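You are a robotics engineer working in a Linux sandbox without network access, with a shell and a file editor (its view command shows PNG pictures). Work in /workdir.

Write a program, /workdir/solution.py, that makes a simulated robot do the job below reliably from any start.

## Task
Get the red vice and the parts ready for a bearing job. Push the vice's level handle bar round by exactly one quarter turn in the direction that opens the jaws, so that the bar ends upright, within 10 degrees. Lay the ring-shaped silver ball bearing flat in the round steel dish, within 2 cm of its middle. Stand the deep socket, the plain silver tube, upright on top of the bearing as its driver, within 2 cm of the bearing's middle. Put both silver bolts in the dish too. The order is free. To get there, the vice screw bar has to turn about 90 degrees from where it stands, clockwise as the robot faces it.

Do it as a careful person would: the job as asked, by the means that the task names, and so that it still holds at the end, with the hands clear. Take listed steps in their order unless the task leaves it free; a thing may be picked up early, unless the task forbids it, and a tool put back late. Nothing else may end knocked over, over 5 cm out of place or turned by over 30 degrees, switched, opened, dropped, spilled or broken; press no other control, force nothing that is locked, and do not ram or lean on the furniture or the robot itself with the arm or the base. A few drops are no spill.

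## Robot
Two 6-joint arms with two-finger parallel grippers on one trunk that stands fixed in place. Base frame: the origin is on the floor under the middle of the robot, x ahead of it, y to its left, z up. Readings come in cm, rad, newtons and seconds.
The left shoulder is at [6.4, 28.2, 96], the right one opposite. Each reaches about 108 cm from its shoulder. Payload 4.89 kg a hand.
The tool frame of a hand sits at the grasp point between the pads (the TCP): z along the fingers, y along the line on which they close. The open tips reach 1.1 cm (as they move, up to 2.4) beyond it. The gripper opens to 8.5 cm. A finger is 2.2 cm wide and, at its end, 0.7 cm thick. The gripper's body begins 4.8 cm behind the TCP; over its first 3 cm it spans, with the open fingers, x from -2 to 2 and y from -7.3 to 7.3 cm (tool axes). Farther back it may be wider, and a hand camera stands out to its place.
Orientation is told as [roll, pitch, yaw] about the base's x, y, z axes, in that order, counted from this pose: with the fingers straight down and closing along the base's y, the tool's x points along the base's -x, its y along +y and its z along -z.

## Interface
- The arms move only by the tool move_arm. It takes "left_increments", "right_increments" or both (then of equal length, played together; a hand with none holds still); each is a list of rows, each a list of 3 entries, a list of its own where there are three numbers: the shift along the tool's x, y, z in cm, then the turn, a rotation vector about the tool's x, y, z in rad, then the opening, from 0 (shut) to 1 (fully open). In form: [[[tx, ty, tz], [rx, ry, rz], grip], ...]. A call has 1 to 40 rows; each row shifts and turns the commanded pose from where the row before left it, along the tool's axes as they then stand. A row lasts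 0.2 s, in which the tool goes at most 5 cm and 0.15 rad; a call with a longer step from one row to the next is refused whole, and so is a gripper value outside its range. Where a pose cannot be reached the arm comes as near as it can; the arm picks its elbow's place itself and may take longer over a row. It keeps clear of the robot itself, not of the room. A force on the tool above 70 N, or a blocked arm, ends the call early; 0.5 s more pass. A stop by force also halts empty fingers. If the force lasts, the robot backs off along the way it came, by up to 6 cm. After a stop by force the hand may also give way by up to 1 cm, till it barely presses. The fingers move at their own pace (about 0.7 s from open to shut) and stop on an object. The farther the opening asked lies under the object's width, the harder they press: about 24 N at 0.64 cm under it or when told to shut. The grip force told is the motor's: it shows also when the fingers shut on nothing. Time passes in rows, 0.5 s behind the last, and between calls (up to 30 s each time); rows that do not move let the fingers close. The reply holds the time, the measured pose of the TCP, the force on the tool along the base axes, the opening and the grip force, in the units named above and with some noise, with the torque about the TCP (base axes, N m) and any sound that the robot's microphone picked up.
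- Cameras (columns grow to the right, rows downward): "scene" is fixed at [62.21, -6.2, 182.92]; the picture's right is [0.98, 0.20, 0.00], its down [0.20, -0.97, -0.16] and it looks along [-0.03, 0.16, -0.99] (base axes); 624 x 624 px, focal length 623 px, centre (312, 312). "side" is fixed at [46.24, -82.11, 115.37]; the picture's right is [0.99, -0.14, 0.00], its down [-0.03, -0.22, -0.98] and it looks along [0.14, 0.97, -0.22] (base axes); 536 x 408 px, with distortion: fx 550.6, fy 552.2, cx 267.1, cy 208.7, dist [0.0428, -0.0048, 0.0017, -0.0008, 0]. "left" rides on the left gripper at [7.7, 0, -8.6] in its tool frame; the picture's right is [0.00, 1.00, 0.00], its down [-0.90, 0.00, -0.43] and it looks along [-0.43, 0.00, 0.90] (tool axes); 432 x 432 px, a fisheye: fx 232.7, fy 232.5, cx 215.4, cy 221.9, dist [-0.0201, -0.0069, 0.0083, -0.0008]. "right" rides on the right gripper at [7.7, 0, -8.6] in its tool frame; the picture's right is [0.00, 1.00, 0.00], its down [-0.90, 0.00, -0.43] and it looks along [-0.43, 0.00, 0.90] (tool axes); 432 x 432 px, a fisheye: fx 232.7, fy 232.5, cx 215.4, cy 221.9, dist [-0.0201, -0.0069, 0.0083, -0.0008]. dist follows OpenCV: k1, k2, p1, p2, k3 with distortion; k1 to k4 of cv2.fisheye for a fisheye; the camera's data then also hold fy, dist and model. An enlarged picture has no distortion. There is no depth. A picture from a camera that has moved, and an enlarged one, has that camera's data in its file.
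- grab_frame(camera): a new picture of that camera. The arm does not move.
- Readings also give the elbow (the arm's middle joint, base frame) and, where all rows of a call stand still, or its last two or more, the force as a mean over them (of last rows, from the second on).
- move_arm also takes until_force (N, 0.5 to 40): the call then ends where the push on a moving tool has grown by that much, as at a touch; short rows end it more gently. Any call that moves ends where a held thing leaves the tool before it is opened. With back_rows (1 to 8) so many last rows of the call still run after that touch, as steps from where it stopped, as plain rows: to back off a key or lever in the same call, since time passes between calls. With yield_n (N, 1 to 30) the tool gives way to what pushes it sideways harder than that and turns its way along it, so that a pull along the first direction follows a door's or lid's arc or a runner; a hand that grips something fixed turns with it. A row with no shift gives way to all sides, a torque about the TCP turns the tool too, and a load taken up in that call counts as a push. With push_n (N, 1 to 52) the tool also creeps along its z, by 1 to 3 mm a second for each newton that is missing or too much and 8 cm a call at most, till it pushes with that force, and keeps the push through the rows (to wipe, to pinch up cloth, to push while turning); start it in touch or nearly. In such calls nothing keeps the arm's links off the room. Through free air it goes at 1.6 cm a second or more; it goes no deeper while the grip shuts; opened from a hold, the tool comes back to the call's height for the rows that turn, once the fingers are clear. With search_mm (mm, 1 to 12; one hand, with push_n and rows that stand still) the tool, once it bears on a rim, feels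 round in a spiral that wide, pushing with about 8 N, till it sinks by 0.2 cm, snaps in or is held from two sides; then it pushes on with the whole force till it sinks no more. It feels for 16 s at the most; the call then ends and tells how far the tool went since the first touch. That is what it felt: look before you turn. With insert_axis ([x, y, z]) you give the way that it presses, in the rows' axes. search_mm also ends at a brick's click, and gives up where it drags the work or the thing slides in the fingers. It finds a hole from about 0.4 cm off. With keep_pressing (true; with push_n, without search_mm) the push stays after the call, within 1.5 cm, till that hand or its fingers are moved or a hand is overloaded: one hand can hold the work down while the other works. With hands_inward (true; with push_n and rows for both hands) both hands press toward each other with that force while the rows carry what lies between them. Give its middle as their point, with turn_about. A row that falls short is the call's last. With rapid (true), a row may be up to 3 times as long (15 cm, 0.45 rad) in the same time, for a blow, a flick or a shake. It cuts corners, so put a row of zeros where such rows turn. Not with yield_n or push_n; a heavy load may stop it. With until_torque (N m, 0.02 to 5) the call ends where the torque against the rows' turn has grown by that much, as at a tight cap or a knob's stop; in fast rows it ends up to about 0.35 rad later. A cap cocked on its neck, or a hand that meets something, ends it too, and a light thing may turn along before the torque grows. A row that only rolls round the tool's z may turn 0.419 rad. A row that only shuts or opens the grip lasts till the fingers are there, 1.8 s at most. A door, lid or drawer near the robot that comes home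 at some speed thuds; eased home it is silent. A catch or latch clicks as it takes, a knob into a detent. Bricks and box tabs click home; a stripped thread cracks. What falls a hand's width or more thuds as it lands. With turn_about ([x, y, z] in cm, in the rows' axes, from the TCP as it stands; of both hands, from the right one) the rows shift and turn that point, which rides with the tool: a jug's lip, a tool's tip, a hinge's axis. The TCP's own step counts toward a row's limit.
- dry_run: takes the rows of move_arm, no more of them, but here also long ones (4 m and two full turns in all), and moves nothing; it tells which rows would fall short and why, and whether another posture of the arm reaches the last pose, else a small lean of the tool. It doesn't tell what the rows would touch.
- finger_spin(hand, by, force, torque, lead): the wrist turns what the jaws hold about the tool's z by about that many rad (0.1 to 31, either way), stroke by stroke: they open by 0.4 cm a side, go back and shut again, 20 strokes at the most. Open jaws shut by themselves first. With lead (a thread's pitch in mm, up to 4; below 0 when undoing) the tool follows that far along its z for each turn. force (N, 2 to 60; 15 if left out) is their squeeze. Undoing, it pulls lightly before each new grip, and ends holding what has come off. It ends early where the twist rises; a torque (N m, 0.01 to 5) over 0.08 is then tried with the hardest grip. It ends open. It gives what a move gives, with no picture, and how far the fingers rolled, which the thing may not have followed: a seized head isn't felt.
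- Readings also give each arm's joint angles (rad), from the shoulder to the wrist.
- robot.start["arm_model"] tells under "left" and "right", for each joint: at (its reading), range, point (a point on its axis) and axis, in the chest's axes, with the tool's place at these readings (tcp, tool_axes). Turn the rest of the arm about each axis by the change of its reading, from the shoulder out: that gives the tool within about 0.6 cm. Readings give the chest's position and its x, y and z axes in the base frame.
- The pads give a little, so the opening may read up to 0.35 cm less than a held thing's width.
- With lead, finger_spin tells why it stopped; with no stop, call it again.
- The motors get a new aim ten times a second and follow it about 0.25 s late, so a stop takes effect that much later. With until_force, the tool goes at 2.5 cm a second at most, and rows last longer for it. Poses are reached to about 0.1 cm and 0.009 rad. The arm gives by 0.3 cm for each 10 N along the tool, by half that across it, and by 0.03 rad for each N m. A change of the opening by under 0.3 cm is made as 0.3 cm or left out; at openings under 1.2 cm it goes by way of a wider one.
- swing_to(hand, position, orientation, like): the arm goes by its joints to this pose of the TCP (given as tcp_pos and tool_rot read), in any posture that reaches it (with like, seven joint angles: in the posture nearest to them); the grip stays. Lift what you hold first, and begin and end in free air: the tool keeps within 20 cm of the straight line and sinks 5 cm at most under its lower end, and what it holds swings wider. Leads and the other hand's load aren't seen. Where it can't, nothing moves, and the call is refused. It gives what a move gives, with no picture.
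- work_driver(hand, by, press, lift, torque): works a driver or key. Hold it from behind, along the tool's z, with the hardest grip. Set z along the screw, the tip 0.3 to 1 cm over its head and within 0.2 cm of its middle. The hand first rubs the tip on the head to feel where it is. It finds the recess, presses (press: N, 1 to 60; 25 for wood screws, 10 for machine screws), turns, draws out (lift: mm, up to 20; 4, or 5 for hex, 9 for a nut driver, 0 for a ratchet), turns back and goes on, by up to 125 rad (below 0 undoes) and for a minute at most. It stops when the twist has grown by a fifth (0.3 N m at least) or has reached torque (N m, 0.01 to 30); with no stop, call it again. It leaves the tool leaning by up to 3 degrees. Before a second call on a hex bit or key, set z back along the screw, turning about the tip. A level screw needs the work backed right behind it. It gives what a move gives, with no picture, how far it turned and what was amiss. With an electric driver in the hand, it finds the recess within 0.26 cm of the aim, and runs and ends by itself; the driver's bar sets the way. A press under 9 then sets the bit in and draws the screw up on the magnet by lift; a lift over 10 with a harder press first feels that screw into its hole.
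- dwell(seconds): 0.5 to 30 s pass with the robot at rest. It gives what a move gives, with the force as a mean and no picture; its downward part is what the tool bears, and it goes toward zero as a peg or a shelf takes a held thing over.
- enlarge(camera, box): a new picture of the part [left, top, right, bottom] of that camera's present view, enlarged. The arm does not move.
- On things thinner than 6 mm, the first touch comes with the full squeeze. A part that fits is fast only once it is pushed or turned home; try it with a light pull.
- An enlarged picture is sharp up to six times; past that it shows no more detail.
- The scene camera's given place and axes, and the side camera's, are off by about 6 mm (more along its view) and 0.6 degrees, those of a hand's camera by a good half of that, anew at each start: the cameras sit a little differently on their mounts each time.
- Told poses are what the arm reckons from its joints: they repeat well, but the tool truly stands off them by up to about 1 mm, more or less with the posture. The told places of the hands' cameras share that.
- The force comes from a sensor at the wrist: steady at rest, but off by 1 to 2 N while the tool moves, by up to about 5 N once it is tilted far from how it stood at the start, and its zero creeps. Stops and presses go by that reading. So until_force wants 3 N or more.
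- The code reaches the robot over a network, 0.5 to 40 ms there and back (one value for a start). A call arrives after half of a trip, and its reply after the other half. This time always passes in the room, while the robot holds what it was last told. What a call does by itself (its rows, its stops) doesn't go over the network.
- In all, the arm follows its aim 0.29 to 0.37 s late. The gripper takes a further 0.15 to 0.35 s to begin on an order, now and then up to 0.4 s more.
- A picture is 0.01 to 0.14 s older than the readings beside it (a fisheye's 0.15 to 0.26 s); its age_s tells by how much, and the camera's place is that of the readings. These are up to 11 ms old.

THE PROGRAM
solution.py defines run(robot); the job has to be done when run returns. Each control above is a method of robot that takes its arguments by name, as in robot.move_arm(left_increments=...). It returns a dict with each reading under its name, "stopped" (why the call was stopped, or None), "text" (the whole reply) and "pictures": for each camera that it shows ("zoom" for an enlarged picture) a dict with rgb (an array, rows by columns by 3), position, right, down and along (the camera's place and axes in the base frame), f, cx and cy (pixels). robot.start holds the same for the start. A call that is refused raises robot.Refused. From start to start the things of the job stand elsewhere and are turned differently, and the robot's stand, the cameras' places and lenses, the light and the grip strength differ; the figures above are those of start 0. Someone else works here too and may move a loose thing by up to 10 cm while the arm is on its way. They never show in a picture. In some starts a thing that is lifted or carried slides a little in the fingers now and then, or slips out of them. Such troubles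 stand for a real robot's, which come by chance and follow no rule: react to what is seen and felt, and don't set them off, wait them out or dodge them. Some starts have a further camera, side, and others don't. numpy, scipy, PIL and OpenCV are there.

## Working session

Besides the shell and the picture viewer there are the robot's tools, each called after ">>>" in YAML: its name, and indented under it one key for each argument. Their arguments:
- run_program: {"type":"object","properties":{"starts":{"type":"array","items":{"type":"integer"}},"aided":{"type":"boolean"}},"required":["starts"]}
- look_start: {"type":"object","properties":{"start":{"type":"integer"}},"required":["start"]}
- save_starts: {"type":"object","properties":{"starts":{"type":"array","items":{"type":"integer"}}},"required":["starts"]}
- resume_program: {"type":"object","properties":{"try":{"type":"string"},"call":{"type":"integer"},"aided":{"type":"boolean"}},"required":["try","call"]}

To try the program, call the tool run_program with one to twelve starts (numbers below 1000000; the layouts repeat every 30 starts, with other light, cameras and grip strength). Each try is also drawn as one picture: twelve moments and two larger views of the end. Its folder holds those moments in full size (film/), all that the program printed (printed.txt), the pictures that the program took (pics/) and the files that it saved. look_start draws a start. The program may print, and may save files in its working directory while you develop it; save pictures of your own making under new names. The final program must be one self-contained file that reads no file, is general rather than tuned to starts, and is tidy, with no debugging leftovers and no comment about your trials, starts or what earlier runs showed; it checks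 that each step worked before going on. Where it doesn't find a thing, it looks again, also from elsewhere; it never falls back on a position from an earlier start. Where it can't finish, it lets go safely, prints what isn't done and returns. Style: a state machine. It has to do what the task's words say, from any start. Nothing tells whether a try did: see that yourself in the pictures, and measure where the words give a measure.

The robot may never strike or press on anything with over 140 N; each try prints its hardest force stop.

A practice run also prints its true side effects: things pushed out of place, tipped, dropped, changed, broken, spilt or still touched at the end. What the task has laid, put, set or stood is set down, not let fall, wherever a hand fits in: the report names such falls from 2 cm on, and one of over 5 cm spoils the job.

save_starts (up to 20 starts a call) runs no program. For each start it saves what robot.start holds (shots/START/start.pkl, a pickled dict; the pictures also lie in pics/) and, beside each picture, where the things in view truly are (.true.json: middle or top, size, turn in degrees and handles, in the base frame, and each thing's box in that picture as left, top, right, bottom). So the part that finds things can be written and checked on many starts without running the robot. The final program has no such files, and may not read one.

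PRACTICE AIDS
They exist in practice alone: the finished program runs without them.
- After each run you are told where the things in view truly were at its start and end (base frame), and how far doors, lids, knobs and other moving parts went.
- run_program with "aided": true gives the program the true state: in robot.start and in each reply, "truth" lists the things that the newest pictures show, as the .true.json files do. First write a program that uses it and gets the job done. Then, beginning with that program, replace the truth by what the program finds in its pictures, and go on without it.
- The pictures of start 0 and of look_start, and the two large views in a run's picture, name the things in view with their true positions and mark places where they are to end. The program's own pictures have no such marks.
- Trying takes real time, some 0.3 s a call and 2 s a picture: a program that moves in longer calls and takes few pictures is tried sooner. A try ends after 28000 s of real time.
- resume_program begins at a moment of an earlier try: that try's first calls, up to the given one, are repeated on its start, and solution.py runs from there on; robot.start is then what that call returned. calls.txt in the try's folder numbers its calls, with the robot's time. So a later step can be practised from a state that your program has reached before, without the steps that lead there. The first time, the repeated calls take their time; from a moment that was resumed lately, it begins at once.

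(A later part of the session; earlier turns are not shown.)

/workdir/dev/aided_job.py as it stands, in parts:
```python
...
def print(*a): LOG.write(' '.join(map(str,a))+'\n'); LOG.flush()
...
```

```bash
cd /workdir && cat src/50_eyes.py
```

```text
# ---------------------------------------------------------------------------------------------
# Finding things in pictures

LEAST_SCORE = {"bolt": 0.28, "bearing": 0.33, "socket": 0.45, "fallen": 0.38}  # of a match that may be the part
SURE_SCORE = {"bolt": 0.42, "bearing": 0.45, "socket": 0.62, "fallen": 1.0}  # of a match that ends the search for it
PARTS_AREA = (24, -16), (20, 28)  # where loose parts are sought first: middle from the vice, half sides
UPSET_IN_DISH = [("bearing", 0.3)] + [("socket", np.pi / 2 + lean) for lean in (0, 0.25, 0.5)]  # kind, its tilt


def direction_field(image, bright_only):
    """The direction in which the picture's lines run, its angle doubled so that opposite directions are
    alike: a vector of length 1 on a clear line, and 0 where there is none."""
    xx, yy, xy = (cv2.Sobel(image, -1, *order).reshape(*image.shape[:2], -1) for order in ((2, 0), (0, 2), (1, 1)))
    bend = np.minimum(xx + yy, 0) if bright_only else xx + yy
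    direction = cv2.GaussianBlur(np.stack([(yy - xx) * bend, -2 * xy * bend], -1).sum(2), (0, 0), 1.3)
    strength = cv2.GaussianBlur((xx * xx + yy * yy + 2 * xy * xy).sum(2), (0, 0), 1.3)
    return direction / (strength[..., None] + 0.1)


def search(view, guesses, half, count=1, fine=False, plane=np.eye(3)):
    """The best matches of a thing's features with the picture, within half (cm) of where the guesses put it.
    The guesses differ in how the thing is turned. It is moved along the first two axes of the plane."""
    features = [guess.features(view.position) for guess in guesses]
    centre, normal = guesses[0].centre, plane[2]
    origin = centre + normal * np.median((features[0][0][0][:, :3] - centre) @ normal)
    scale = 2 * int(np.clip(0.6 * view.sharpness(origin), 3, 10))
    cells = scale if fine else scale // 2

    def thrown(points):
        return (view.on_plane(points, origin, normal) - origin) @ plane[:2].T

    def kernel(group):
        places = thrown(group[:, :3])
        x, y = (thrown(group[:, :3] + 0.01 * group[:, 3:]) - places).T
        lengths = np.hypot(x, y) + 1e-9
        weights = np.zeros((2 * size + 1, 2 * size + 1, 2), np.float32)
        index = np.clip(np.round(places[:, ::-1] * cells).astype(int) + size, 0, 2 * size)
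        np.add.at(weights, tuple(index.T), (np.array([x * x - y * y, 2 * x * y]) / lengths / lengths.sum()).T)
        return weights

    reach = max(abs(thrown(group[:, :3])).max() for edges, _ in features for group in edges)
    size, half = int(min(reach, 15) * cells) + 1, int(np.ceil(half * cells))
    grid = grid_round(origin, (size + half) / cells, scale, plane)
    image = np.log(view.colours(grid, scale) + 15)
    sheen = 10 * cv2.GaussianBlur(image[..., 2], (0, 0), scale / 4)
    maps = [direction_field(image, False), direction_field(sheen, True)]
    maps = [lines * view.shows(grid)[..., None] for lines in maps]
    if not fine:
        maps = [cv2.pyrDown(lines) for lines in maps]
    scores = []
    for kinds in features:
        matches = [cv2.matchTemplate(lines, kernel(group), cv2.TM_CCORR)
                   for lines, groups in zip(maps, kinds) for group in groups]
        scores.append(np.maximum(matches, 0).prod(0) ** (1 / len(matches)))
    best, turn = np.max(scores, 0), np.argmax(scores, 0)
    peaks = np.argwhere(best == ndimage.maximum_filter(best, 2 * cells + 1))
    peaks = peaks[np.argsort(-best[tuple(peaks.T)])[:count]]
    return [replace(guesses[turn[row, column]], score=best[row, column],
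                    centre=centre + np.array([column - half, row - half]) @ plane[:2] / cells) for row, column in peaks]


def is_sure(part):
    return part.score > SURE_SCORE[part.looks]


def best_matches(view, guess, angles, half, count, least):
    """Matches within half (cm) of the guess, turned by these angles (degrees), that score more than the least."""
    def turned(part, turns):
        return [part.turned(turn) for turn in np.radians(turns)] if part.axis[:2].any() else [part]

    rough = [] if view is None else search(view, turned(guess, angles), half, count)
    found = [search(view, turned(part, range(-6, 7, 3)), 0.6, fine=True)[0] for part in rough if part.score > least / 2]
    return sorted((part for part in found if part.score > least), key=lambda part: -part.score)


def find_parts(view, guess, half, count=1):
    """Parts like the guess, turned any way, that the view shows within half (cm) of it; the best first."""
    return best_matches(view, guess, range(0, 360, 10), half, count, LEAST_SCORE[guess.looks])


def find_again(view, part, half):
    """A part that is expected to lie within half (cm) much as it did, or None. For that a faint match will do,
    or a bolt that matches well but for its thread or its sheen."""
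    angles, least = range(-20, 21, 10), LEAST_SCORE[part.looks]
    found = best_matches(view, part, angles, half, 1, 0.6 * least)
    for lacks in ("thread", "sheen") * (part.kind == "bolt"):
        found += [replace(match, score=0.75 * match.score, lacks="")
                  for match in best_matches(view, replace(part, lacks=lacks), angles, half, 1, least)]
    return max(found, key=lambda match: match.score, default=None)


def best_view(looks, point):
    """Of the looks (view, place, half side), the view that has the point best in its middle; None if none has it."""
    views = [(apart(place, point) / half, view) for view, place, half in looks if view.shows(point)]
    return min(views, key=lambda entry: entry[0])[1] if views else None


def line_of_sight(view, point):
    return point + np.outer(np.arange(25), unit(view.position - point))


def with_mouth(view, socket):
    """The fallen socket with its axis to its open end, from whether the end towards the camera is dark."""
    near = socket.axis * np.sign(socket.axis @ (view.position - socket.centre))
    face = grid_round(socket.centre + SOCKET_LENGTH / 2 * near, 0.5, 10, np.array([np.cross(UP, near), UP]))
    dark = np.median(view.colours(face, 10)) < 0.55 * np.median(view.colours(grid_round(socket.centre, 5, 4), 4))
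    return replace(socket, axis=near if dark else -near, mouth_seen=True)


def colour_masks(view, marks):
    """Where a view shows wood, red paint and green paint, judged against its colour at marks on the bench."""
    image = np.log(cv2.GaussianBlur(view.rgb.astype(np.float32), (0, 0), 1) + 4)
    tint = image[..., :2] - image[..., 1:]
    columns, rows = np.round(view.pixels(marks[view.shows(marks)])).astype(int).T
    tint -= np.median(tint[rows, columns], 0)
    brown = (tint[..., 0] > -0.13) & (tint[..., 0] < 0.35) & (tint[..., 1] > -0.15)
    green = ndimage.binary_dilation(ndimage.binary_opening(tint[..., 0] < -0.25), iterations=2)
    return {"wood": ndimage.binary_opening(brown, np.ones((3, 3))), "red": tint[..., 0] > 0.5,
            "green": ndimage.binary_fill_holes(green)}


def painted_vice(view, bench):
    """The vice, roughly, by its red body and the bare faces of its jaws; its bar is not on the far side."""
    scale = 2
    grid, patch = grid_round(np.array([60, 0, bench]), (50, 90), scale), grid_round(np.zeros(3), 13, scale)
    red, margin, best = colour_masks(view, grid)["red"], len(patch) // 2, []
    maps = [view.shows(grid + height * UP, red == painted).astype(np.float32) for *_, height, painted in VICE_PAINT]
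    for heading in np.radians(np.arange(-100, 101, 5)):
        vice = Vice(BAR_HEIGHT * UP - 7 * level(heading), heading)
        along, left, _ = vice.local(patch)
        bands = [np.float32((along > near) & (along < far) & (abs(left) < 7)) for near, far, *_ in VICE_PAINT]
        scores = np.prod([cv2.matchTemplate(shown, band / band.sum(), cv2.TM_CCORR)
                          for shown, band in zip(maps, bands)], 0)
        place = grid[margin:, margin:][np.unravel_index(scores.argmax(), scores.shape)]
        best.append(replace(vice, centre=place + vice.centre, score=scores.max()))
    return max(best, key=lambda vice: vice.score)


def map_clutter(world, views, marks):
    """Whatever else stands on the bench, from wide views (the scene camera's first) and the marks in its grain."""
    axes = world.vice.axes
    corner = ((marks @ axes.T).min(0) + [-3, 1, 0]) @ axes
    cells = corner + np.moveaxis(np.indices((80, 105, int(GRINDER_HEIGHT) + 2)), 0, -1) @ axes
    height = cells[..., 2] - world.bench
    views = [(view, colour_masks(view, marks)) for view in views if view.shows(marks).sum() > 20]
    wood, green = (np.array([2 * view.shows(cells, masks[colour]) - 1 * view.shows(cells) for view, masks in views])
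                   for colour in ("wood", "green"))  # 1 where a view shows that colour, -1 where another
    known = (world.vice.distance(cells) < 2) | (apart(cells, world.dish) < DISH_RADIUS + 1.5)
    accounted_for = (KDTree(marks).query(cells[:, :, 0])[0] < 3.5) | known[:, :, 0]
    # A small thing is where no grain was seen, and hides the wood from most views.
    low = (height < CLUTTER_HEIGHTS[1]) & ((wood < 0).sum(0) > np.maximum(1, 3 * (wood > 0).sum(0)))
    low &= (wood[0, ..., :1] <= 0) | (wood[..., :1].sum(0) <= 0)  # not where its foot is seen bare
    grinder = (height < GRINDER_HEIGHT) & (green > 0).any(0) & (green >= 0).all(0)
    solid = (low | grinder) & ~known & (ndimage.distance_transform_edt(accounted_for) < 4.5)[..., None]
    solid = ndimage.binary_opening(solid, np.ones((2, 4, 3)))
    labels, _ = ndimage.label(solid)
    solid &= (np.bincount(labels.ravel())[labels] > 80) & np.isin(labels, labels[height < CLUTTER_HEIGHTS[0]])
    solid |= solid.any(2, keepdims=True) & (height < CLUTTER_HEIGHTS[0])
    solid = np.maximum.accumulate(solid[..., ::-1], 2)[..., ::-1]
    # Any wide thing, other than the largest green one, may overhang its feet and carry something tall.
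    labels, _ = ndimage.label((grinder & solid)[..., :int(CLUTTER_HEIGHTS[0])].any(2))
    low_and_wide = labels == 1 + np.bincount(labels.ravel(), minlength=2)[1:].argmax()
    doubtful = ndimage.maximum_filter(solid.any(2), 13) & ~ndimage.maximum_filter(low_and_wide, 17) & ~accounted_for
    bulky = ndimage.maximum_filter(ndimage.minimum_filter(doubtful, 21, mode="constant"), 25)
    solid |= ndimage.maximum_filter(solid & ndimage.maximum_filter(bulky, 9)[..., None], (5, 5, 1))
    solid = np.pad(solid, [(0, 0), (0, 0), (0, int(TALLEST) + 1 - solid.shape[2])])
    solid[bulky, int(CLUTTER_HEIGHTS[1]):] = True
    return Clutter(corner, axes, ndimage.distance_transform_edt(~solid) - 0.5)


class Eyes:
    """The cameras, and the search for the things of the job."""
    TILE = 8.5  # half the side of a square of the bench that one enlarged picture covers
    FARTHEST = 108  # ahead of the robot that an arm can still pick things up

    def __init__(self, robot, arms, world):
        self.robot, self.arms, self.world = robot, {arm.name: arm for arm in arms}, world
        self.fixes = dict.fromkeys(Calibration.CAMERAS, np.zeros(6))
        self.blind = {"scene": None} | {name: self.gripper_mask(name) for name in self.arms}
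        self.mistakes = []  # parts that a closer look did not bear out
        self.overviews = []  # (view, place, half side) of the scene camera's latest search for parts

    def start_pose(self, name):
        return np.r_[self.robot.start[name + "_tcp_pos"], self.robot.start[name + "_tool_rot"]]

    def gripper_mask(self, name):
        """The pixels of a hand's camera that its open gripper covers."""
        view, pose, shape = View(self.robot.start["pictures"][name]), self.start_pose(name), gripper_shape(FULL_OPENING)
        mask = np.zeros(view.usable.shape, np.uint8)
        for point, radius in zip(pose[:3] + shape[:, :3] @ axes_of(pose).T, shape[:, 3]):
            if view.shows(point):
                pixel = np.round(view.pixels(point)).astype(int).tolist()
                cv2.circle(mask, pixel, int((radius + 0.6) * view.sharpness(point)), 1, -1)
        return mask > 0

    def view_of(self, camera, picture):
        """The view in one of the camera's whole pictures."""
        return View(picture, self.fixes[camera], self.blind[camera])

    def grab(self, camera):
        return self.robot.grab_frame(camera=camera)["pictures"][camera]

    def outlook(self, camera):
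        """The camera's place and axes as they are now, without a new picture."""
        picture = dict(self.robot.start["pictures"][camera])
        if camera in self.arms:
            then, now = self.start_pose(camera), self.arms[camera].pose
            turn = axes_of(now) @ axes_of(then).T
            picture["position"] = now[:3] + turn @ (picture["position"] - then[:3])
            picture |= {axis: turn @ picture[axis] for axis in ("right", "down", "along")}
        return self.view_of(camera, picture)

    def zoom(self, camera, centre, radius, normal=UP):
        """An enlarged view of a disc, or None if the camera doesn't see it."""
        view = self.outlook(camera)
        pixels = view.pixels(ring(centre, normal, radius)[:, :3])
        pixels = np.clip(pixels[pixels[:, 0] > -1e4], 0, view.usable.shape[::-1]).astype(int)
        if not len(pixels) or np.ptp(pixels, axis=0).min() < 20:
            return None
        box = [*pixels.min(0).tolist(), *pixels.max(0).tolist()]
        return View(self.robot.enlarge(camera=camera, box=box)["pictures"]["zoom"], self.fixes[camera])

    def faces(self, camera, point):
        """Whether the camera looks down on a point steeply enough to make out things there."""
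        view = self.outlook(camera)
        return unit(view.position - point)[2] > 0.65 and view.shows(grid_round(point, 5, 0.4)).mean() > 0.3

    def find_vice(self, camera):
        """The vice by its paint and then, more exactly, by its level bar; or None."""
        vice = painted_vice(self.view_of(camera, self.grab(camera)), self.world.bench)
        view = self.zoom(camera, vice.centre, 12) if vice.score > 0.35 else None
        if view is None:
            return None
        for turns, half, fine in ((np.arange(-9, 10, 3), 2.5, False), (np.arange(-2, 3), 0.5, True)):
            guesses = [replace(vice, heading=vice.heading + turn) for turn in np.radians(turns)]
            vice = search(view, guesses, half, fine=fine)[0]
        return vice if vice.score > 0.3 else None

    def bar_seen(self, camera):
        """The vice with its bar at the angle that a camera in front of it shows, or None."""
        vice = self.world.vice
        plane = vice.axes[[1, 2, 0]]
        view = self.zoom(camera, vice.centre, 9.5, plane[2])
        if view is None:
            return None
        guesses = [replace(vice, angle=angle) for angle in np.radians(np.arange(-30, 150, 4))]
        vice = search(view, guesses, 1.5, plane=plane)[0]
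        guesses = [replace(vice, angle=vice.angle + turn) for turn in np.radians(np.arange(-3, 4))]
        vice = search(view, guesses, 0.5, fine=True, plane=plane)[0]
        return vice if vice.score > 0.25 else None

    def dish_near(self, view, place, half, least):
        if view is None:
            return None
        dish = search(view, [Dish(np.r_[place[:2], self.world.bench])], half)[0]
        dish = search(view, [dish], 0.6, fine=True)[0]
        return dish.centre if dish.score > least else None

    def dish_candidates(self, camera):
        """Places worth a closer look for the dish: where it was last, then rings in a whole picture."""
        if self.world.dish is not None:
            yield self.world.dish
        view = self.view_of(camera, self.grab(camera))
        low, high = self.world.outline.min(0), self.world.outline.max(0)
        guess = Dish(np.r_[(low + high) / 2, self.world.bench], rim_only=True)
        yield from (dish.centre for dish in search(view, [guess], (high - low).max() / 2, 5))

    def find_dish(self, camera):
        for place in self.dish_candidates(camera):
            dish = self.dish_near(self.zoom(camera, place + 2 * UP, 10.5), place, 2, 0.4)
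            if dish is not None:
                return dish
        return None

    def tiles(self):
        """The middles of squares that cover the bench as far as the arms reach, from the vice's right outwards."""
        world = self.world
        low, high = world.outline.min(0) - 2, np.minimum(world.outline.max(0) + 2, [self.FARTHEST, np.inf])
        counts = np.ceil((high - low) / (2 * self.TILE)).astype(int)
        spans = [np.linspace(a + self.TILE, b - self.TILE, count) for a, b, count in zip(low, high, counts)]
        tiles = [tile for tile in combinations(*spans, [world.bench]).T if world.inside_edge(tile) > -self.TILE
                 and any(apart(tile, arm.base) < self.FARTHEST for arm in self.arms.values())]
        return sorted(tiles, key=lambda tile: apart(tile, world.vice.point(*PARTS_AREA[0])))

    def hidden_by(self, arm, pose, points):
        """The share of the points that the arm, at this pose, hides from the scene camera."""
        eye = self.outlook("scene").position
        balls = np.r_[arm.posture(pose[None])[1][0], pose[:3] + np.outer([0, 7, 14], UP)]
        rays = np.array([unit(point - eye) for point in points.reshape(-1, 3)])
        return (np.linalg.norm(np.cross(rays[:, None], balls - eye), axis=-1) < 8).any(1).mean()

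    def find_missing(self, camera, known):
        """Add missing parts to the world: from the dish, from where they were known and from all over the bench.
        A faint match, or an upset part, counts only if nothing better turns up."""
        world, taken, matches = self.world, [], []
        looks = [(world.ground(world.dish), DISH_FLOOR_RADIUS - 0.5)]
        looks += [(world.ground(part.centre), 5) for part in known if not world.in_dish(part.centre)]
        looks += [(tile, self.TILE + 0.5) for tile in self.tiles()]
        if camera == "scene":
            self.overviews = taken
        for place, half in looks:
            view = world.missing() and self.faces(camera, place) and self.zoom(camera, place + UP, 1.3 * half + 3)
            if view:
                taken.append((view, place, half))
                for kind, axis in (("bearing", UP), ("socket", UP), ("bolt", level(0))):
                    matches += self.matches(view, Part.resting(kind, place, axis), half)
                    self.adopt([(part, seen_in) for part, seen_in in matches if is_sure(part)])
        for view, place, half in taken:
            for kind, tilt in UPSET_IN_DISH if place[2] > world.bench else [("socket", np.pi / 2)]:
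                axis = np.array([np.sin(tilt), 0, np.cos(tilt)])
                matches += self.matches(view, Part.resting(kind, place, axis), half)
        expected = [(part, view) for part, view in matches if any(part.same_as(other) for other in known)]
        self.adopt(expected)
        for bolt in known:
            if bolt.kind == "bolt" and bolt.score and "bolt" in world.missing():
                view = best_view(taken, bolt.centre)
                seen = find_again(view, Part.resting("bolt", world.ground(bolt.centre), bolt.axis), 1.0)
                self.adopt([(seen, view)] if seen else [])
        # From straight above, the socket on the bearing looks like its inner ring: the next camera has to tell.
        unclear = {part.kind for part, _ in expected if part.kind == "socket" and is_sure(part)}
        self.adopt([(part, view) for part, view in matches if part.kind not in unclear])

    def matches(self, view, guess, half):
        """Matches (part, view) within half (cm) of the guess, if a part of its kind is missing."""
        world = self.world
        in_dish = guess.centre[2] - guess.rest_height > world.bench + DISH_FLOOR_HEIGHT / 2
        found = find_parts(view, guess, half, 4) if guess.kind in world.missing() else []
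        return [(part, view) for part in found if world.in_dish(part.centre) == in_dish]

    def adopt(self, matches):
        """Take the best believable matches for the missing parts."""
        world = self.world
        for part, view in sorted(matches, key=lambda match: -match[0].score):
            if part.kind in world.missing() and self.believable(part, view):
                standing_in_dish = part.kind == "socket" and not part.lying and world.in_dish(part.centre)
                world.parts.append(self.on_bearing(part, view) if standing_in_dish else part)

    def believable(self, part, view):
        """Whether a match is on the bench, and not another thing's edges."""
        world = self.world
        if world.inside_edge(part.centre) < -8 or world.vice.distance(part.centre) < 0:
            return False
        if any(part.same_as(other) for other in self.mistakes):
            return False
        lower_end = part.centre + SOCKET_LENGTH / 2 * part.axis
        if part.fallen and world.in_dish(part.centre) and apart(lower_end, world.dish) > DISH_FLOOR_RADIUS - 0.3:
            return False
        if not part.lying and 0 < apart(part.centre, world.dish) - DISH_FLOOR_RADIUS < 0.6 + part.width / 2:
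            return False
        if not is_sure(part):
            sight = line_of_sight(view, part.centre)
            if world.vice.distance(sight).min() < 0.5 or world.clutter.distance(sight).min() < 2 or self.belied(part):
                return False
        if part.kind == "socket" and not part.lying:  # the bearing's inner ring looks like its top
            top = part.centre + SOCKET_LENGTH / 2 * UP
            return all(apart(view.on_plane(top, other.centre + BEARING_HEIGHT / 2 * UP), other.centre) > 0.8
                       for other in world.of_kind("bearing"))
        for other in world.parts:
            if other.lying and part.lying and abs(other.axis @ part.axis) > 0.9 and other.distance(part.centre) < 0.2:
                return False
        return all(apart(other.centre, part.centre) > 1 for other in world.parts)

    def belied(self, part):
        """Whether the scene camera had a free view of a match's place, and showed no trace of a part there."""
        view = best_view(self.overviews, part.centre)
        return (view is not None and self.world.distance(line_of_sight(view, part.centre)).min() > 1.5
                and not any(self.hidden_by(arm, arm.park, part.centre) for arm in self.arms.values())
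                and find_again(view, part, 0.6) is None)

    def on_bearing(self, socket, view):
        """A socket seen standing in the dish, put on top of the bearing if that is under it."""
        world, top = self.world, socket.centre + SOCKET_LENGTH / 2 * UP
        raised = replace(socket, centre=view.on_plane(top, top + BEARING_HEIGHT * UP) - SOCKET_LENGTH / 2 * UP)
        if "bearing" in world.missing():
            guess = replace(Part.resting("bearing", world.ground(raised.centre)), covered=True)
            world.parts += find_parts(view, guess, 1.8)
        bearing = world.first("bearing")
        return raised if bearing and apart(bearing.centre, raised.centre) < BEARING_RADIUS + 0.3 else socket
```

```bash
cd /workdir && cat src/60_job.py
```

```text
# ---------------------------------------------------------------------------------------------
# The job

WORK_AREA = (30, -11), (30, 42)  # where the cameras look for the bench's grain: middle from the vice, half sides
# Poses of the left hand over that area, mirrored for the right: along the screw, left of the middle, up, pitch, yaw.
LOOKOUTS = [(11, 26, 34, -0.4, 0), (23, 14, 32, -0.2, -1.4), (21, 12, 32, -0.5, 1.4), (15, 42, 37, -0.4, 0)]
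BAR_LEVER, BAR_PITCH = 6.0, np.radians(-65)  # the shut fingers push this far from the hub, leaning so
MOST_MOVES, MOST_MISSES, MOST_LOOKS = 30, 12, 30  # of parts, of grasps, and with a further camera for a missing part


class Job:
    """The state machine. Each state is a method that returns the next state, or None at the end."""

    def __init__(self, robot):
        self.robot, self.world = robot, World()
        link = Link(robot)
        self.arms = [Arm(link, "left"), Arm(link, "right")]
        self.eyes, self.planner = Eyes(robot, self.arms, self.world), Planner(self.world, self.arms)
        self.calibration, self.shots, self.marks = None, [], None
        self.bench_felt = self.bar_upright = self.holding = False
        self.move, self.misses, self.tries = None, [], Counter()
        self.placed = set()  # kinds of part that were set down in the dish: what fell into it may lean on something
        self.before_slip = None  # the other parts as they lay when one slipped, until the next is taken

    def run(self):
        state = self.locate
        while state:
            try:
                state = state()
            except Exception as error:  # a refused call or anything unforeseen: still let go safely and report
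                print(f"Stopped in state {state.__name__}: {error!r}")
                state = self.finish if self.may_try("error", 1) else None

    def may_try(self, step, times):
        self.tries[step] += 1
        return self.tries[step] <= times

    # Moving about

    def go(self, arm, goal):
        """Take the empty hand to a pose by a clear way, gently where that ends in a narrow place.
        Returns why it didn't get there, or None."""
        opening = round(arm.width, 1)
        way = self.planner.route(arm, arm.pose, goal, opening)
        if way is None:
            return "no way"
        roomy = 1 + np.flatnonzero(arm.clearance(self.world, np.array(way), opening) > 2.5).max(initial=0)
        stopped = arm.move(*way[:roomy])
        return stopped if stopped or roomy == len(way) else arm.move(*way[roomy:], step=0.5, touch=10)

    def go_over(self, arm, goal):
        """Take the hand to a high pose by way of a point above everything, which needs no map of the bench."""
        raised = arm.pose
        raised[2] = max(raised[2], self.world.bench + GRINDER_HEIGHT + 5)
        via = (raised + goal) / 2
        via[2] = arm.park[2]
        return arm.move(raised, via, goal)

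    def park(self):
        """Take both hands up and out of the scene camera's way."""
        for arm in self.arms:
            if not arm.parked and (self.world.clutter is None or self.go(arm, arm.park)):
                self.go_over(arm, arm.park)

    def lookouts(self, arm):
        """The arm's own lookouts, drawn within its reach, and those of the other arm that are near it."""
        vice, poses = self.world.vice, []
        for side, (along, left, height, pitch, yaw) in product((arm.side, -arm.side), LOOKOUTS):
            point = vice.point(along, WORK_AREA[0][1] + side * left, height)
            out, ahead = apart(point, arm.base), heading_of(point - arm.base)
            if side == arm.side or out < 67:
                place = arm.base + np.clip(out, 45, 77) * level(ahead)
                turn = np.clip(vice.heading + side * yaw - ahead, -1.9, 1.9)
                poses.append(np.r_[place[:2], point[2], 0, pitch, ahead + turn])
        return [pose for pose in poses if pose[0] > 25 and arm.posture(pose[None])[0][0]]

    def dish_lookout(self, arm):
        """A free pose from which the hand's camera looks into the dish at a slant."""
        height, turn = combinations([17, 21, 25], [0, -0.5, 0.5, -1, 1])
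        yaw = heading_of(self.world.dish - arm.base) + turn
        places = self.world.dish + height[:, None] * (UP - 0.4 * level(yaw))
        poses = np.c_[places, np.zeros(len(yaw)), np.full(len(yaw), -0.2), yaw]
        return poses[np.argmin(self.planner.costs(arm, poses, FULL_OPENING) + 0.01 * height)]

    def viewpoints(self):
        """The names of cameras that stand ready to look at the bench: the scene's, a hand's over the dish once the
        bench is mapped, then each hand's at its lookouts."""
        self.park()
        yield "scene"
        if self.world.clutter is not None:
            arm = self.planner.dish_arm()
            arm.open_to(FULL_OPENING)
            if not self.go(arm, self.dish_lookout(arm)):
                yield arm.name
            self.park()
        for arm in self.arms:
            arm.open_to(FULL_OPENING)
            for pose in self.lookouts(arm):
                if not (self.go_over(arm, pose) if arm.parked else arm.move(pose)):
                    yield arm.name
            self.park()

    # States: getting to know the bench

    def locate(self):
        """Find the vice, if need be from other places, and choose where the hands wait."""
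        self.world.vice = next(filter(None, map(self.eyes.find_vice, ("scene", "left", "right"))), None)
        if self.world.vice is None:
            if not self.may_try("locate", 3):
                return self.finish
            for arm in self.arms:
                arm.park = arm.overhead(0.4 * (self.tries["locate"] - 2))
            self.park()
            return self.locate
        area = grid_round(self.world.vice.point(*PARTS_AREA[0]), PARTS_AREA[1], 0.3, self.world.vice.axes)
        for arm in self.arms:
            arm.park = min((arm.overhead(swing, out) for swing, out in product((0, 0.35, 0.7), (44, 34))),
                           key=lambda pose: self.eyes.hidden_by(arm, pose, area) + 0.001 * apart(pose, arm.overhead()))
        return self.calibrate

    def calibrate(self):
        """Look at the bench with every camera and bring the cameras into agreement."""
        self.shots = [(camera, self.eyes.grab(camera)) for camera in self.viewpoints()]
        vice, ((along, left), half) = self.world.vice, WORK_AREA
        zooms = [self.eyes.zoom("scene", vice.point(along + x, left + y), 15) for x in (-14, 10) for y in (-24, 0, 24)]
        shots = self.shots[1:] + [("scene", view.picture) for view in zooms if view]
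        self.calibration = Calibration(shots, vice.point(along, left), half, vice.axes)
        if self.calibration.pairs and self.adopt_calibration(None):
            return self.map_bench
        return self.calibrate if self.may_try("calibrate", 2) else self.finish

    def adopt_calibration(self, height):
        self.marks = self.calibration.solve(height)
        if len(self.marks) < 200:
            return False
        self.eyes.fixes = {camera: self.calibration.fix(camera) for camera in Calibration.CAMERAS}
        self.world.bench = self.calibration.height
        self.world.extend_outline(self.marks)
        return True

    def map_bench(self):
        """Find the vice and the dish with the calibrated cameras, and map whatever else stands on the bench."""
        world = self.world
        vice, world.dish = self.first_found(self.eyes.find_vice), self.first_found(self.eyes.find_dish)
        if vice is None or world.dish is None:
            return self.calibrate if self.may_try("calibrate", 2) else self.finish
        world.vice = vice
        if world.clutter is None:
            world.clutter = map_clutter(world, [self.eyes.view_of(*shot) for shot in self.shots], self.marks)
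        return self.turn_bar if self.bench_felt else self.survey

    def first_found(self, look):
        return next((found for found in map(look, self.viewpoints()) if found is not None), None)

    def feel_bench(self):
        """Touch a free place of the bench lightly: that tells its height better than the pictures do."""
        arm = self.planner.dish_arm()
        places, _ = self.planner.free_places([arm], 12, self.marks.mean(0))
        poses = np.c_[places + tip_reach(0) * UP, np.zeros((len(places), 2)), heading_of(places - arm.base)]
        costs = self.planner.costs(arm, poses, 0)
        if not np.isfinite(costs).any() or not self.may_try("feel", 3):
            return self.finish
        pose = poses[np.argmin(costs + 0.1 * np.arange(len(poses)))]
        arm.open_to(0)
        touched = not self.go(arm, moved(pose, HOVER * UP)) and self.lower(arm, pose, 1.5, 1.5)
        height = arm.pose[2] - tip_reach(0)
        arm.move(moved(arm.pose, HOVER * UP))
        if not touched or abs(height - self.world.bench) > 1.0 or not self.adopt_calibration(height):
            self.planner.failures.append(pose)
            return self.survey
        self.bench_felt = True
        return self.map_bench

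    def lower(self, arm, pose, above, below):
        """Go down, slowly from a little above the pose to a little below it. Returns whether the tool met something."""
        stopped = (arm.move(moved(pose, above * UP), step=0.5, touch=5)
                   or arm.move(moved(pose, -below * UP), step=0.1, touch=4))
        return stopped is not None and "force" in stopped

    # States: the vice

    def bar_pose(self, angle, push, back=0.0, off=0.0):
        """The shut fingers against the bar's right or lower half, to push it clockwise (1) or back (-1)."""
        vice = self.world.vice
        pose = np.array([0, 0, 0, 0, BAR_PITCH, vice.heading])
        point = vice.bar_point(angle, -BAR_LEVER, push * (BAR_RADIUS + 1.2 + off))
        return moved(pose, point + axes_of(pose)[:, 2] * (1.4 - tip_reach(0) - back))

    def turn_bar(self):
        """Look at the bar from the front, and push it round by what it lacks of upright."""
        vice = self.world.vice
        arm = min(self.arms, key=lambda arm: abs(wrapped(heading_of(vice.centre - arm.base) - vice.heading)))
        shift = 2 * (self.tries["bar"] % 3 - 1) * (self.tries["bar"] > 1)
        lookout = np.r_[vice.point(-10, shift, BAR_HEIGHT + 9), 0, -0.9, vice.heading]
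        if np.linalg.norm(arm.pose[:3] - lookout[:3]) > 25:
            self.park()
            self.go(arm, moved(lookout, 10 * UP))
        arm.move(lookout)
        arm.open_to(FULL_OPENING)
        seen = self.eyes.bar_seen(arm.name)
        self.bar_upright = seen is not None and abs(seen.angle - np.pi / 2) < np.radians(4.5)
        if self.bar_upright or not self.may_try("bar", 5):
            arm.move(moved(lookout, 10 * UP))
            return self.survey
        if seen is not None:
            start, end, push = seen.angle, np.pi / 2, np.sign(np.pi / 2 - seen.angle)
            arm.open_to(0)
            stopped = (arm.move(self.bar_pose(start, push, 4, 2))
                       or arm.move(self.bar_pose(start, push, 0, 1.5), step=0.5, touch=10))
            if not stopped:
                arm.move(*[self.bar_pose(angle, push) for angle in np.linspace(start, end, 13)], step=0.5, touch=35)
                reached = np.clip(self.finger_angle(arm, push), min(start, end), max(start, end))
                arm.move(self.bar_pose(reached, push, 0, 1.5), step=1)
            arm.move(moved(arm.pose, -4 * axes_of(arm.pose)[:, 2]), step=2)
        return self.turn_bar

    def finger_angle(self, arm, push):
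        """The angle of the bar that the fingers would touch where they are."""
        angles = np.radians(np.arange(-30, 150))
        return min(angles, key=lambda angle: np.linalg.norm(self.bar_pose(angle, push)[:3] - arm.pose[:3]))

    # States: the parts

    def survey(self):
        """Find the dish and every part afresh, with more cameras as long as something is missing."""
        world = self.world
        self.park()
        known = None
        for camera in self.viewpoints():
            if known is None:
                dish = self.eyes.find_dish(camera)
                if dish is None:
                    continue
                world.move_dish(dish)
                world.extend_outline(ring(dish, UP, DISH_FLOOR_RADIUS))
                known, world.parts = world.parts, []
            self.eyes.find_missing(camera, known)
            if not world.missing() or not self.may_try("look", MOST_LOOKS):
                break
        if known is None:
            world.parts = []
            return self.survey if self.may_try("dish", 1) else self.finish
        return self.choose if self.bench_felt else self.feel_bench

    def bearing_laid(self):
        world, bearing = self.world, self.world.first("bearing")
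        return ("bearing" in self.placed and bearing is not None and apart(bearing.centre, world.dish) < 1.5
                and all(bolt.distance(bearing.centre) > BEARING_RADIUS - 0.5 for bolt in world.of_kind("bolt")))

    def socket_stood(self):
        socket = self.world.first("socket")
        return ("socket" in self.placed and self.bearing_laid() and socket is not None and not socket.lying
                and apart(socket.centre, self.world.first("bearing").centre) < 1.3)

    def waiting(self):
        """The bolts and the bearing, as far as they aren't in their places. A bolt must leave the bearing room."""
        world, laid = self.world, self.bearing_laid()
        middle = world.ground(world.dish) + BEARING_HEIGHT / 2 * UP
        bolts = [bolt for bolt in world.of_kind("bolt")
                 if not world.in_dish(bolt.centre) or (not laid and bolt.distance(middle) < BEARING_RADIUS + 0.1)]
        return bolts if laid else bolts + world.of_kind("bearing")

    def dropped_in(self):
        """A bolt that has just slipped into the dish. It is set down anew if that can be done."""
        if self.before_slip is None:
            return []
        return [bolt for bolt in self.world.of_kind("bolt") if self.world.in_dish(bolt.centre)
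                and not any(map(bolt.same_as, self.before_slip)) and self.misses_at(bolt) < 2]

    def moves(self):
        """The moves that would get the job on, the most useful first; None for each that can't be made."""
        world, planner, waiting = self.world, self.planner, self.waiting()
        sockets = [] if self.socket_stood() else world.of_kind("socket")
        strays = [socket for socket in sockets if world.in_dish(socket.centre) and (waiting or socket.fallen)]
        yield from (planner.plan(bolt, True) for bolt in self.dropped_in())
        for parts, to_dish in ((strays, False), (waiting, True), (sockets * self.bearing_laid(), True)):
            yield from (planner.plan(other, False) for part in parts for other in self.crowding_parts(part))
            yield from (planner.plan(part, to_dish) for part in parts)
            for part in parts:
                yield from self.clearing_moves(part, to_dish)

    def crowding_parts(self, part):
        """The parts on the bench close beside this one, if it has been missed more often than they."""
        return [other for other in self.world.parts if other.distance(part.surface()).min() < 2
                and not self.world.in_dish(other.centre) and self.misses_at(other) < self.misses_at(part)]

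    def clearing_moves(self, part, to_dish):
        """Moves onto the bench of the parts that are in this one's way."""
        needed = self.world.of_kind("bearing") if part.kind == "socket" and to_dish else []
        others = [other for other in self.world.parts if other not in [part, *needed]]
        others.sort(key=lambda other: apart(other.centre, part.centre))
        for in_the_way in [[other] for other in others] + [others]:
            if self.planner.without(*in_the_way).plan(part, to_dish) and self.may_try("clear", 8):
                yield from (self.planner.plan(other, False) for other in in_the_way)

    def undone(self):
        """What the latest look at the bench doesn't show done."""
        world = self.world
        checks = {"the vice's bar upright": self.bar_upright,
                  "both bolts in the dish": sum(world.in_dish(bolt.centre) for bolt in world.of_kind("bolt")) == 2,
                  "the bearing in the middle of the dish": self.bearing_laid(),
                  "the socket upright on the bearing": self.socket_stood()}
        return [name for name, done in checks.items() if not done]

    def choose(self):
        """Pick the next move. If there is none though work remains, doubt the faint matches and look again."""
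        world = self.world
        self.move = next(filter(None, self.moves()), None)
        if self.move:
            return self.approach if self.may_try("move", MOST_MOVES) and len(self.misses) < MOST_MISSES else self.finish
        if self.undone() and self.may_try("doubt", 2):
            self.eyes.mistakes += [part for part in world.parts
                                   if not (is_sure(part) or part.mouth_seen or world.in_dish(part.centre))]
            return self.survey
        return self.finish

    def askew(self, part):
        """Whether it is a socket fallen in the dish: that may lie on the other parts, higher than it seems."""
        return part.fallen and self.world.in_dish(part.centre)

    def approach(self):
        """Bring the open fingers above the part and correct the grasp by a close look."""
        move, arm, part = self.move, self.move.arm, self.move.part
        if not all(other.parked for other in self.arms if other is not arm):
            self.park()
        arm.open_to(move.opening)
        if self.go(arm, moved(move.grasp, HOVER * UP)):
            self.planner.failures.append(move.grasp)
            return self.survey
        if self.askew(part):  # a slanting look would mislead
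            return self.grasp
        view = self.eyes.zoom(arm.name, part.centre, 6.5)
        seen = find_again(view, part, 2)
        if seen is None:
            return self.unseen()
        turn = wrapped(heading_of(seen.axis) - heading_of(part.axis)) if part.lying else 0.0
        wrong_end = False
        if move.style is Style.STAND_UP and not part.mouth_seen:
            seen = with_mouth(view, seen)
            wrong_end = seen.axis @ level(move.grasp[5]) > 0
        self.world.parts[self.world.parts.index(part)] = seen
        if apart(seen.centre, part.centre) > 1.0 or abs(turn) > 0.2 or (wrong_end and self.may_try("mouth", 8)):
            return self.choose
        move.part = seen
        move.grasp = np.r_[seen.centre + Rotation.from_euler("z", turn).apply(move.grasp[:3] - part.centre),
                           move.grasp[3:] + [0, 0, turn]]
        move.hold = replace(move.hold, part=Hold.taken(seen, move.grasp, move.style).part)
        return self.grasp

    def grasp(self):
        """Go down round the part, shut the fingers and lift it."""
        move, arm = self.move, self.move.arm
        arm.move(moved(move.grasp, HOVER * UP))
        arm.move(move.grasp, step=0.5, touch=6)
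        if arm.pose[2] > move.grasp[2] + (1.3 if self.askew(move.part) else 0.35):
            return self.back_off
        arm.open_to(0)
        if abs(arm.width - move.hold.width) > 0.4:
            arm.open_to(move.opening)
            arm.move(moved(arm.pose, HOVER * UP), step=1.5)
            return self.missed()
        self.placed.discard(move.part.kind)
        self.world.parts.remove(move.part)
        self.holding, self.before_slip = True, None
        arm.move(move.hold.lifted(move.grasp), step=1)
        return self.carry

    def back_off(self):
        """The hand met something on its way down. Clutter that is close by reaches farther than it was mapped."""
        move, arm, shape = self.move, self.move.arm, gripper_shape(self.move.opening)
        points = arm.pose[:3] + shape[:, :3] @ axes_of(arm.pose).T
        gaps = self.world.clutter.distance(points) - shape[:, 3]
        arm.move(moved(arm.pose, HOVER * UP), step=1.5)
        if gaps.min() > 1.5 or self.world.in_dish(move.part.centre):
            return self.missed()
        self.world.clutter.grow_near(points[gaps.argmin()])
        self.planner.failures.append(move.grasp)
        return self.survey

    def misses_at(self, part):
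        return sum(part.same_as(other) for other in self.misses)

    def missed(self):
        """The part wasn't where it had been seen. If that keeps happening at one place, the match there is false."""
        part = self.move.part
        self.planner.failures.append(self.move.grasp)
        self.misses.append(part)
        if self.misses_at(part) > 3:
            self.eyes.mistakes.append(part)
        return self.survey

    def unseen(self):
        """The close look didn't show the part. The second time, trust a clear match of the survey, but no faint one."""
        part = self.move.part
        if self.misses_at(part):
            if is_sure(part):
                return self.grasp
            self.eyes.mistakes.append(part)
        return self.missed()

    def still_held(self):
        self.holding = self.holding and self.move.arm.width > self.move.hold.width - 0.45
        return self.holding

    def carry(self):
        """Carry the part low to above its place; a bolt over the dish's rim a step at a time."""
        move, arm = self.move, self.move.arm
        if not self.still_held():
            return self.recover
        way = self.planner.route(arm, arm.pose, move.hold.lifted(move.place), round(arm.width, 1), move.hold.load())
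        pause = self.step_over_rim(way) if way and move.to_dish and move.part.kind == "bolt" else None
        stopped = way is None or arm.move(*way[:pause], step=2.5)
        if stopped:
            self.robot.dwell(seconds=1.0)
            arm.open_to(0)
        if not self.still_held():
            return self.recover
        if stopped:
            self.planner.failures.append(move.place)
            return self.replan
        if pause:
            return self.check_rim
        return self.aim if move.to_dish else self.set_down

    def step_over_rim(self, way):
        """How many poses of the way take the part a step farther in over the rim; None if there is no such step."""
        out = apart([self.move.hold.part_at(pose).centre for pose in way[:-2]], self.world.dish)
        steps = np.flatnonzero((out > 4) & (out < min(DISH_RADIUS + 0.7, out[0] - 1)))
        return steps[0] + 1 if len(steps) else None

    def check_rim(self):
        """A bolt that has swung down in the fingers catches on the rim. If the dish has moved, take the bolt back."""
        move, world = self.move, self.world
        dish = self.eyes.dish_near(self.eyes.zoom(move.arm.name, world.dish + 2 * UP, 12), world.dish, 4.5, 0.2)
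        if dish is not None and apart(dish, world.dish) > 1.2 and self.may_try("rim", 3):
            world.move_dish(dish)
            move.to_dish, move.place = False, move.grasp
        return self.carry

    def aim(self):
        """From above the dish, look where it and the bearing are now, and correct the set-down."""
        move, world = self.move, self.world
        view = self.eyes.zoom(move.arm.name, world.dish + 2 * UP, 9)
        dish = self.eyes.dish_near(view, world.dish, 1.5, 0.18)
        if dish is None:
            dish = self.eyes.dish_near(self.eyes.zoom(move.arm.name, world.dish + 2 * UP, 18), world.dish, 11, 0.25)
        if dish is None:
            move.to_dish = False
            return self.replan
        shift = world.move_dish(dish)
        if np.linalg.norm(shift) > 1.5:
            return self.replan
        if move.part.kind == "socket":
            bearing = world.first("bearing")
            seen = find_again(view, bearing, 1.0) or bearing
            shift = shift + seen.centre - bearing.centre
            bearing.centre = seen.centre
        move.place = moved(move.place, shift)
        return self.set_down

    def replan(self):
        """Find another place for the held part, on the bench if it doesn't work out in the dish."""
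        move = self.move
        move.replans += 1
        move.to_dish = move.to_dish and move.replans <= 2
        if move.replans > 6:
            return self.finish
        move.place, _ = self.planner.set_down(move.arm, move.hold, move.to_dish, move.arm.pose)
        return self.replan if move.place is None else self.carry

    def set_down(self):
        """Lower the part till it touches, and let go if it does so at the right height."""
        move, arm = self.move, self.move.arm
        arm.move(np.r_[move.place[:2], arm.pose[2], move.place[3:]])
        touched = self.lower(arm, move.place, 1.2 + 0.8 * move.hold.slack, 0.9 if move.to_dish else 2.0)
        if not touched:
            arm.open_to(0)
        if not self.still_held():
            return self.recover
        if not touched or arm.pose[2] > move.place[2] + max(1.6, move.hold.slack):
            self.planner.failures.append(move.place)
            arm.move(move.hold.lifted(move.place), step=1)
            move.to_dish = False
            return self.replan
        self.release()
        if move.to_dish:
            self.placed.add(move.part.kind)
        return self.survey

    def release(self):
        move, arm = self.move, self.move.arm
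        self.world.parts.append(move.hold.part_at(arm.pose))
        arm.open_to(move.hold.width + RELEASE_PLAY)
        self.holding = False
        arm.move(moved(arm.pose, HOVER * UP), step=1)

    def recover(self):
        """The part has slipped out: get clear of it, and look for it under the hand first."""
        arm, self.before_slip = self.move.arm, list(self.world.parts)
        self.world.parts.append(replace(self.move.hold.part_at(arm.pose), score=0.0))
        arm.move(moved(arm.pose, HOVER * UP), step=1.5)
        return self.survey

    def finish(self):
        """Put down whatever is still held, clear the hands and tell what isn't done."""
        if self.holding:
            self.move.arm.move(moved(self.move.arm.pose, -30 * UP), step=0.3, touch=4)
            self.release()
        self.park()
        undone = self.undone()
        print("Not done: " + "; ".join(undone) + "." if undone else "The job is done.")
        return None


def run(robot):
    Job(robot).run()
```

```bash
cd /workdir && cat dev/t_wide.py; cat dev/mc_stuck.py; cat dev/inj_scale.py; cat dev/build.sh; ls dev runs | head -150
```

```text
import sys,re; sys.path.insert(0,'dev')
from env import *
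import mc_any
src=open('src/40_plan.py').read(); src=src[src.index('    def grasps(self'):src.index('    def bearing_ways')]
def variant(*subs):
    s=src
    for a,b in subs: assert a in s,a; s=s.replace(a,b)
    ns=dict(G); exec('class V:\n'+s,ns); return ns['V'].grasps
OFF=('[0, -0.7, -1.4]','[0, -0.7, -1.4, -2.1, 0.7]'); ROLL=('np.arange(-12, 13, 4)','np.r_[-28,-20,np.arange(-12, 13, 4),20,28]')
PITCH=('np.arange(-35, 31, 5)','np.r_[-50,-42,np.arange(-35, 31, 5),40]')
SKEW=('pitches, ends, [0, -','pitches, np.r_[ends,ends+.25,ends-.25], [0, -')
EROLL=('combinations([0], pitches, ends + np.pi / 2','combinations([0,-.15,.15], pitches, ends + np.pi / 2')
UROLL=('combinations([0], pitches, ALL_ROUND','combinations([0,-.12,.12], pitches, ALL_ROUND')
V={'off':variant(OFF),'roll':variant(ROLL,EROLL,UROLL),'pitch':variant(PITCH),'skew':variant(SKEW),'off+pitch':variant(OFF,PITCH),'all':variant(OFF,ROLL,PITCH,SKEW,EROLL,UROLL)}
cases=[l.split(' vice')[0] for f in('/tmp/s1.txt','/tmp/s2.txt') for l in open(f) if 'vice' in l]+['030_start151 bolt [96.4 3.4] -91','038_start324 bolt [98.4 -15.7] 77']
for c in cases[int(sys.argv[1])::2]:
    run,kind,x,y,h=c.replace('[',' ').replace(']',' ').split(); w,arms,_=mc_any.mk(run); w.parts=[]
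    p=Part.resting(kind,w.ground(np.array([float(x),float(y),0])),level(np.radians(float(h))) if kind=='bolt' else UP); pl=Planner(w,arms); out=[]
    for n,f in V.items():
        g=[g[0][0] for a in arms for st in [Style.ACROSS]+[Style.ENDWISE]*p.lying for g in [f(pl,a,p,st)] if g]
        out.append('%s %s'%(n,'%.0f'%min(g) if g else '-'))
    print(c,'|',', '.join(out),flush=True)
import sys; sys.path.insert(0,'dev')
from env import *
import mc_any
tot=Counter()
for run in sys.argv[1].split(','):
    w,arms,first=mc_any.mk(run); rng=np.random.default_rng(int(run.split('start')[1])); 
    for p in first:
        for _ in range(int(sys.argv[2])):
            w.parts=[]; s=mc_any.drop(w,p.kind,p.centre,w.ground(w.dish),rng)
            if w.in_dish(s.centre): tot['in dish']+=1; continue
            pl=Planner(w,arms); styles=[Style.ACROSS]+[Style.ENDWISE]*s.lying+[Style.STAND_UP]*s.fallen
            ok=any(np.isfinite(g[0][0]) for st in styles for a in sorted(arms,key=lambda a:apart(a.base,s.centre)) for g in [pl.grasps(a,s,st)] if g)
            tot[s.looks,ok]+=1
            if not ok:
                S=s.surface(); print(run,s.looks,s.centre[:2].round(1),round(np.degrees(heading_of(s.axis))),'vice %.1f clutter %.1f dish %.1f'%(w.vice.distance(S).min(),w.clutter.distance(S).min(),w.dish_distance(S).min()),flush=True)
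print(sorted(tot.items(),key=str))
_choose=Job.choose
def _inj_choose(self):
    w=self.world; stage=getattr(self,'inj',0)
    if stage==0 and (any(p.centre[0]>95 for p in w.of_kind('bolt')) or not self.may_try('inj',3)): stage=1
    if stage==0:
        rng=np.random.default_rng(int(abs(w.dish[0]*1000))+self.tries['inj'])
        part=max(w.of_kind('bolt'),key=lambda p:p.score)
        for x in (96.4,96,95.6,95.2):
            place=np.array([[x,w.vice.centre[1]-rng.uniform(20,30),w.bench]]); h=rng.uniform(-100,-75)
            old=Planner.bench_places
            Planner.bench_places=lambda s,arm,hold,near:(hold.poses(np.tile(place,(2,1)),hold.yaw_for(np.radians([h,h+180]))),0)
            moves=[m for m in (self.planner.best_move(arm,part,False,Style.ENDWISE,np.inf) for arm in self.arms) if m]
            Planner.bench_places=old
            if moves:
                _p('INJ',_r(place),h,len(moves))
                self.move=min(moves,key=lambda m:m.cost); return self.approach
    self.inj=2
    return _choose(self)
Job.choose=_inj_choose
#!/bin/bash
# dev/build.sh [inject file]
cd /workdir
if [ -n "$1" ]; then python - "$1" <<'P'
import sys,glob
s=''.join(open(f).read() for f in sorted(glob.glob('src/*.py')))+open('dev/trace.py').read().replace('#INJECT',open(sys.argv[1]).read())
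open('solution.py','w').write(s)
P
else cat src/*.py dev/trace.py > solution.py; fi
python -c "import ast;ast.parse(open('solution.py').read())" && echo built
dev:
a.png
acc.py
aided_job.py
b.png
base.py
brief.py
build.sh
c.png
cal.py
clut.py
core.py
dishpics.py
ed.py
env.py
events.py
inj_collect.py
inj_drop.py
inj_low.py
inj_scale.py
inj_top.py
lib.py
m0.png
m12.png
m16.png
m4.png
m8.png
marks.py
mc_any.py
mc_fallen.py
mc_stuck.py
meas.py
mkbolts.py
mkfix.py
mont.py
p1.py
p2.py
scores.py
seq.py
show.py
solution_022.py
solution_033.py
src_022
src_033
src_040
strip.py
summ.py
t1.py
t10.py
t11.py
t12.py
t150.png
t150.py
t150b.py
t2.py
t20.py
t21.py
t22.py
t23.py
t24.py
t3.py
t30.py
t31.py
t32.py
t324.png
t324.py
t324b.py
t324c.py
t33.py
t34.py
t35.py
t4.py
t40.py
t5.py
t50.py
t51.py
t52.py
t53.py
t54.py
t55.py
t56.py
t57.py
t58.py
t59.py
t6.py
t7.py
t8.py
t9.py
t_corner.py
t_near.py
t_route.py
t_scale.py
t_wide.py
trace.py
view_tmp.py

runs:
002_start0
003_start0
004_start2
004_start5
005_start10
005_start11
005_start15
005_start18
005_start19
005_start44
005_start6
005_start7
006_start0
007_start0
008_start0
008_start1
008_start2
008_start3
008_start4
008_start5
008_start6
008_start7
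008_start8
008_start9
009_start11
009_start6
010_start30
010_start31
010_start32
010_start33
010_start34
010_start35
010_start36
010_start37
010_start38
010_start39
011_start11
011_start15
011_start18
011_start19
011_start31
011_start6
012_start10
012_start12
012_start13
012_start14
012_start15
012_start16
012_start17
012_start31
013_start10
013_start15
013_start17
```

```bash
cd /workdir && cat src/*.py > solution.py && cp solution.py dev/solution_042.py && awk 'length>120' solution.py | wc -l && (python -m pyflakes solution.py 2>&1 || true) | head && python - <<'P'
import ast,re
s=open('solution.py').read(); t=ast.parse(s)
names=set()
for n in ast.walk(t):
    if isinstance(n,(ast.FunctionDef,ast.ClassDef)): names.add(n.name)
for n in t.body:
    if isinstance(n,ast.Assign):
        for x in ast.walk(n.targets[0]):
            if isinstance(x,ast.Name): names.add(x.id)
print([n for n in names if len(re.findall(r'\b'+n+r'\b',s))<2])
P
grep -n -i -E "start [0-9]|trial|earlier run|debug|truth" solution.py
```

```text
0
python3.13: No module named pyflakes
[]
```

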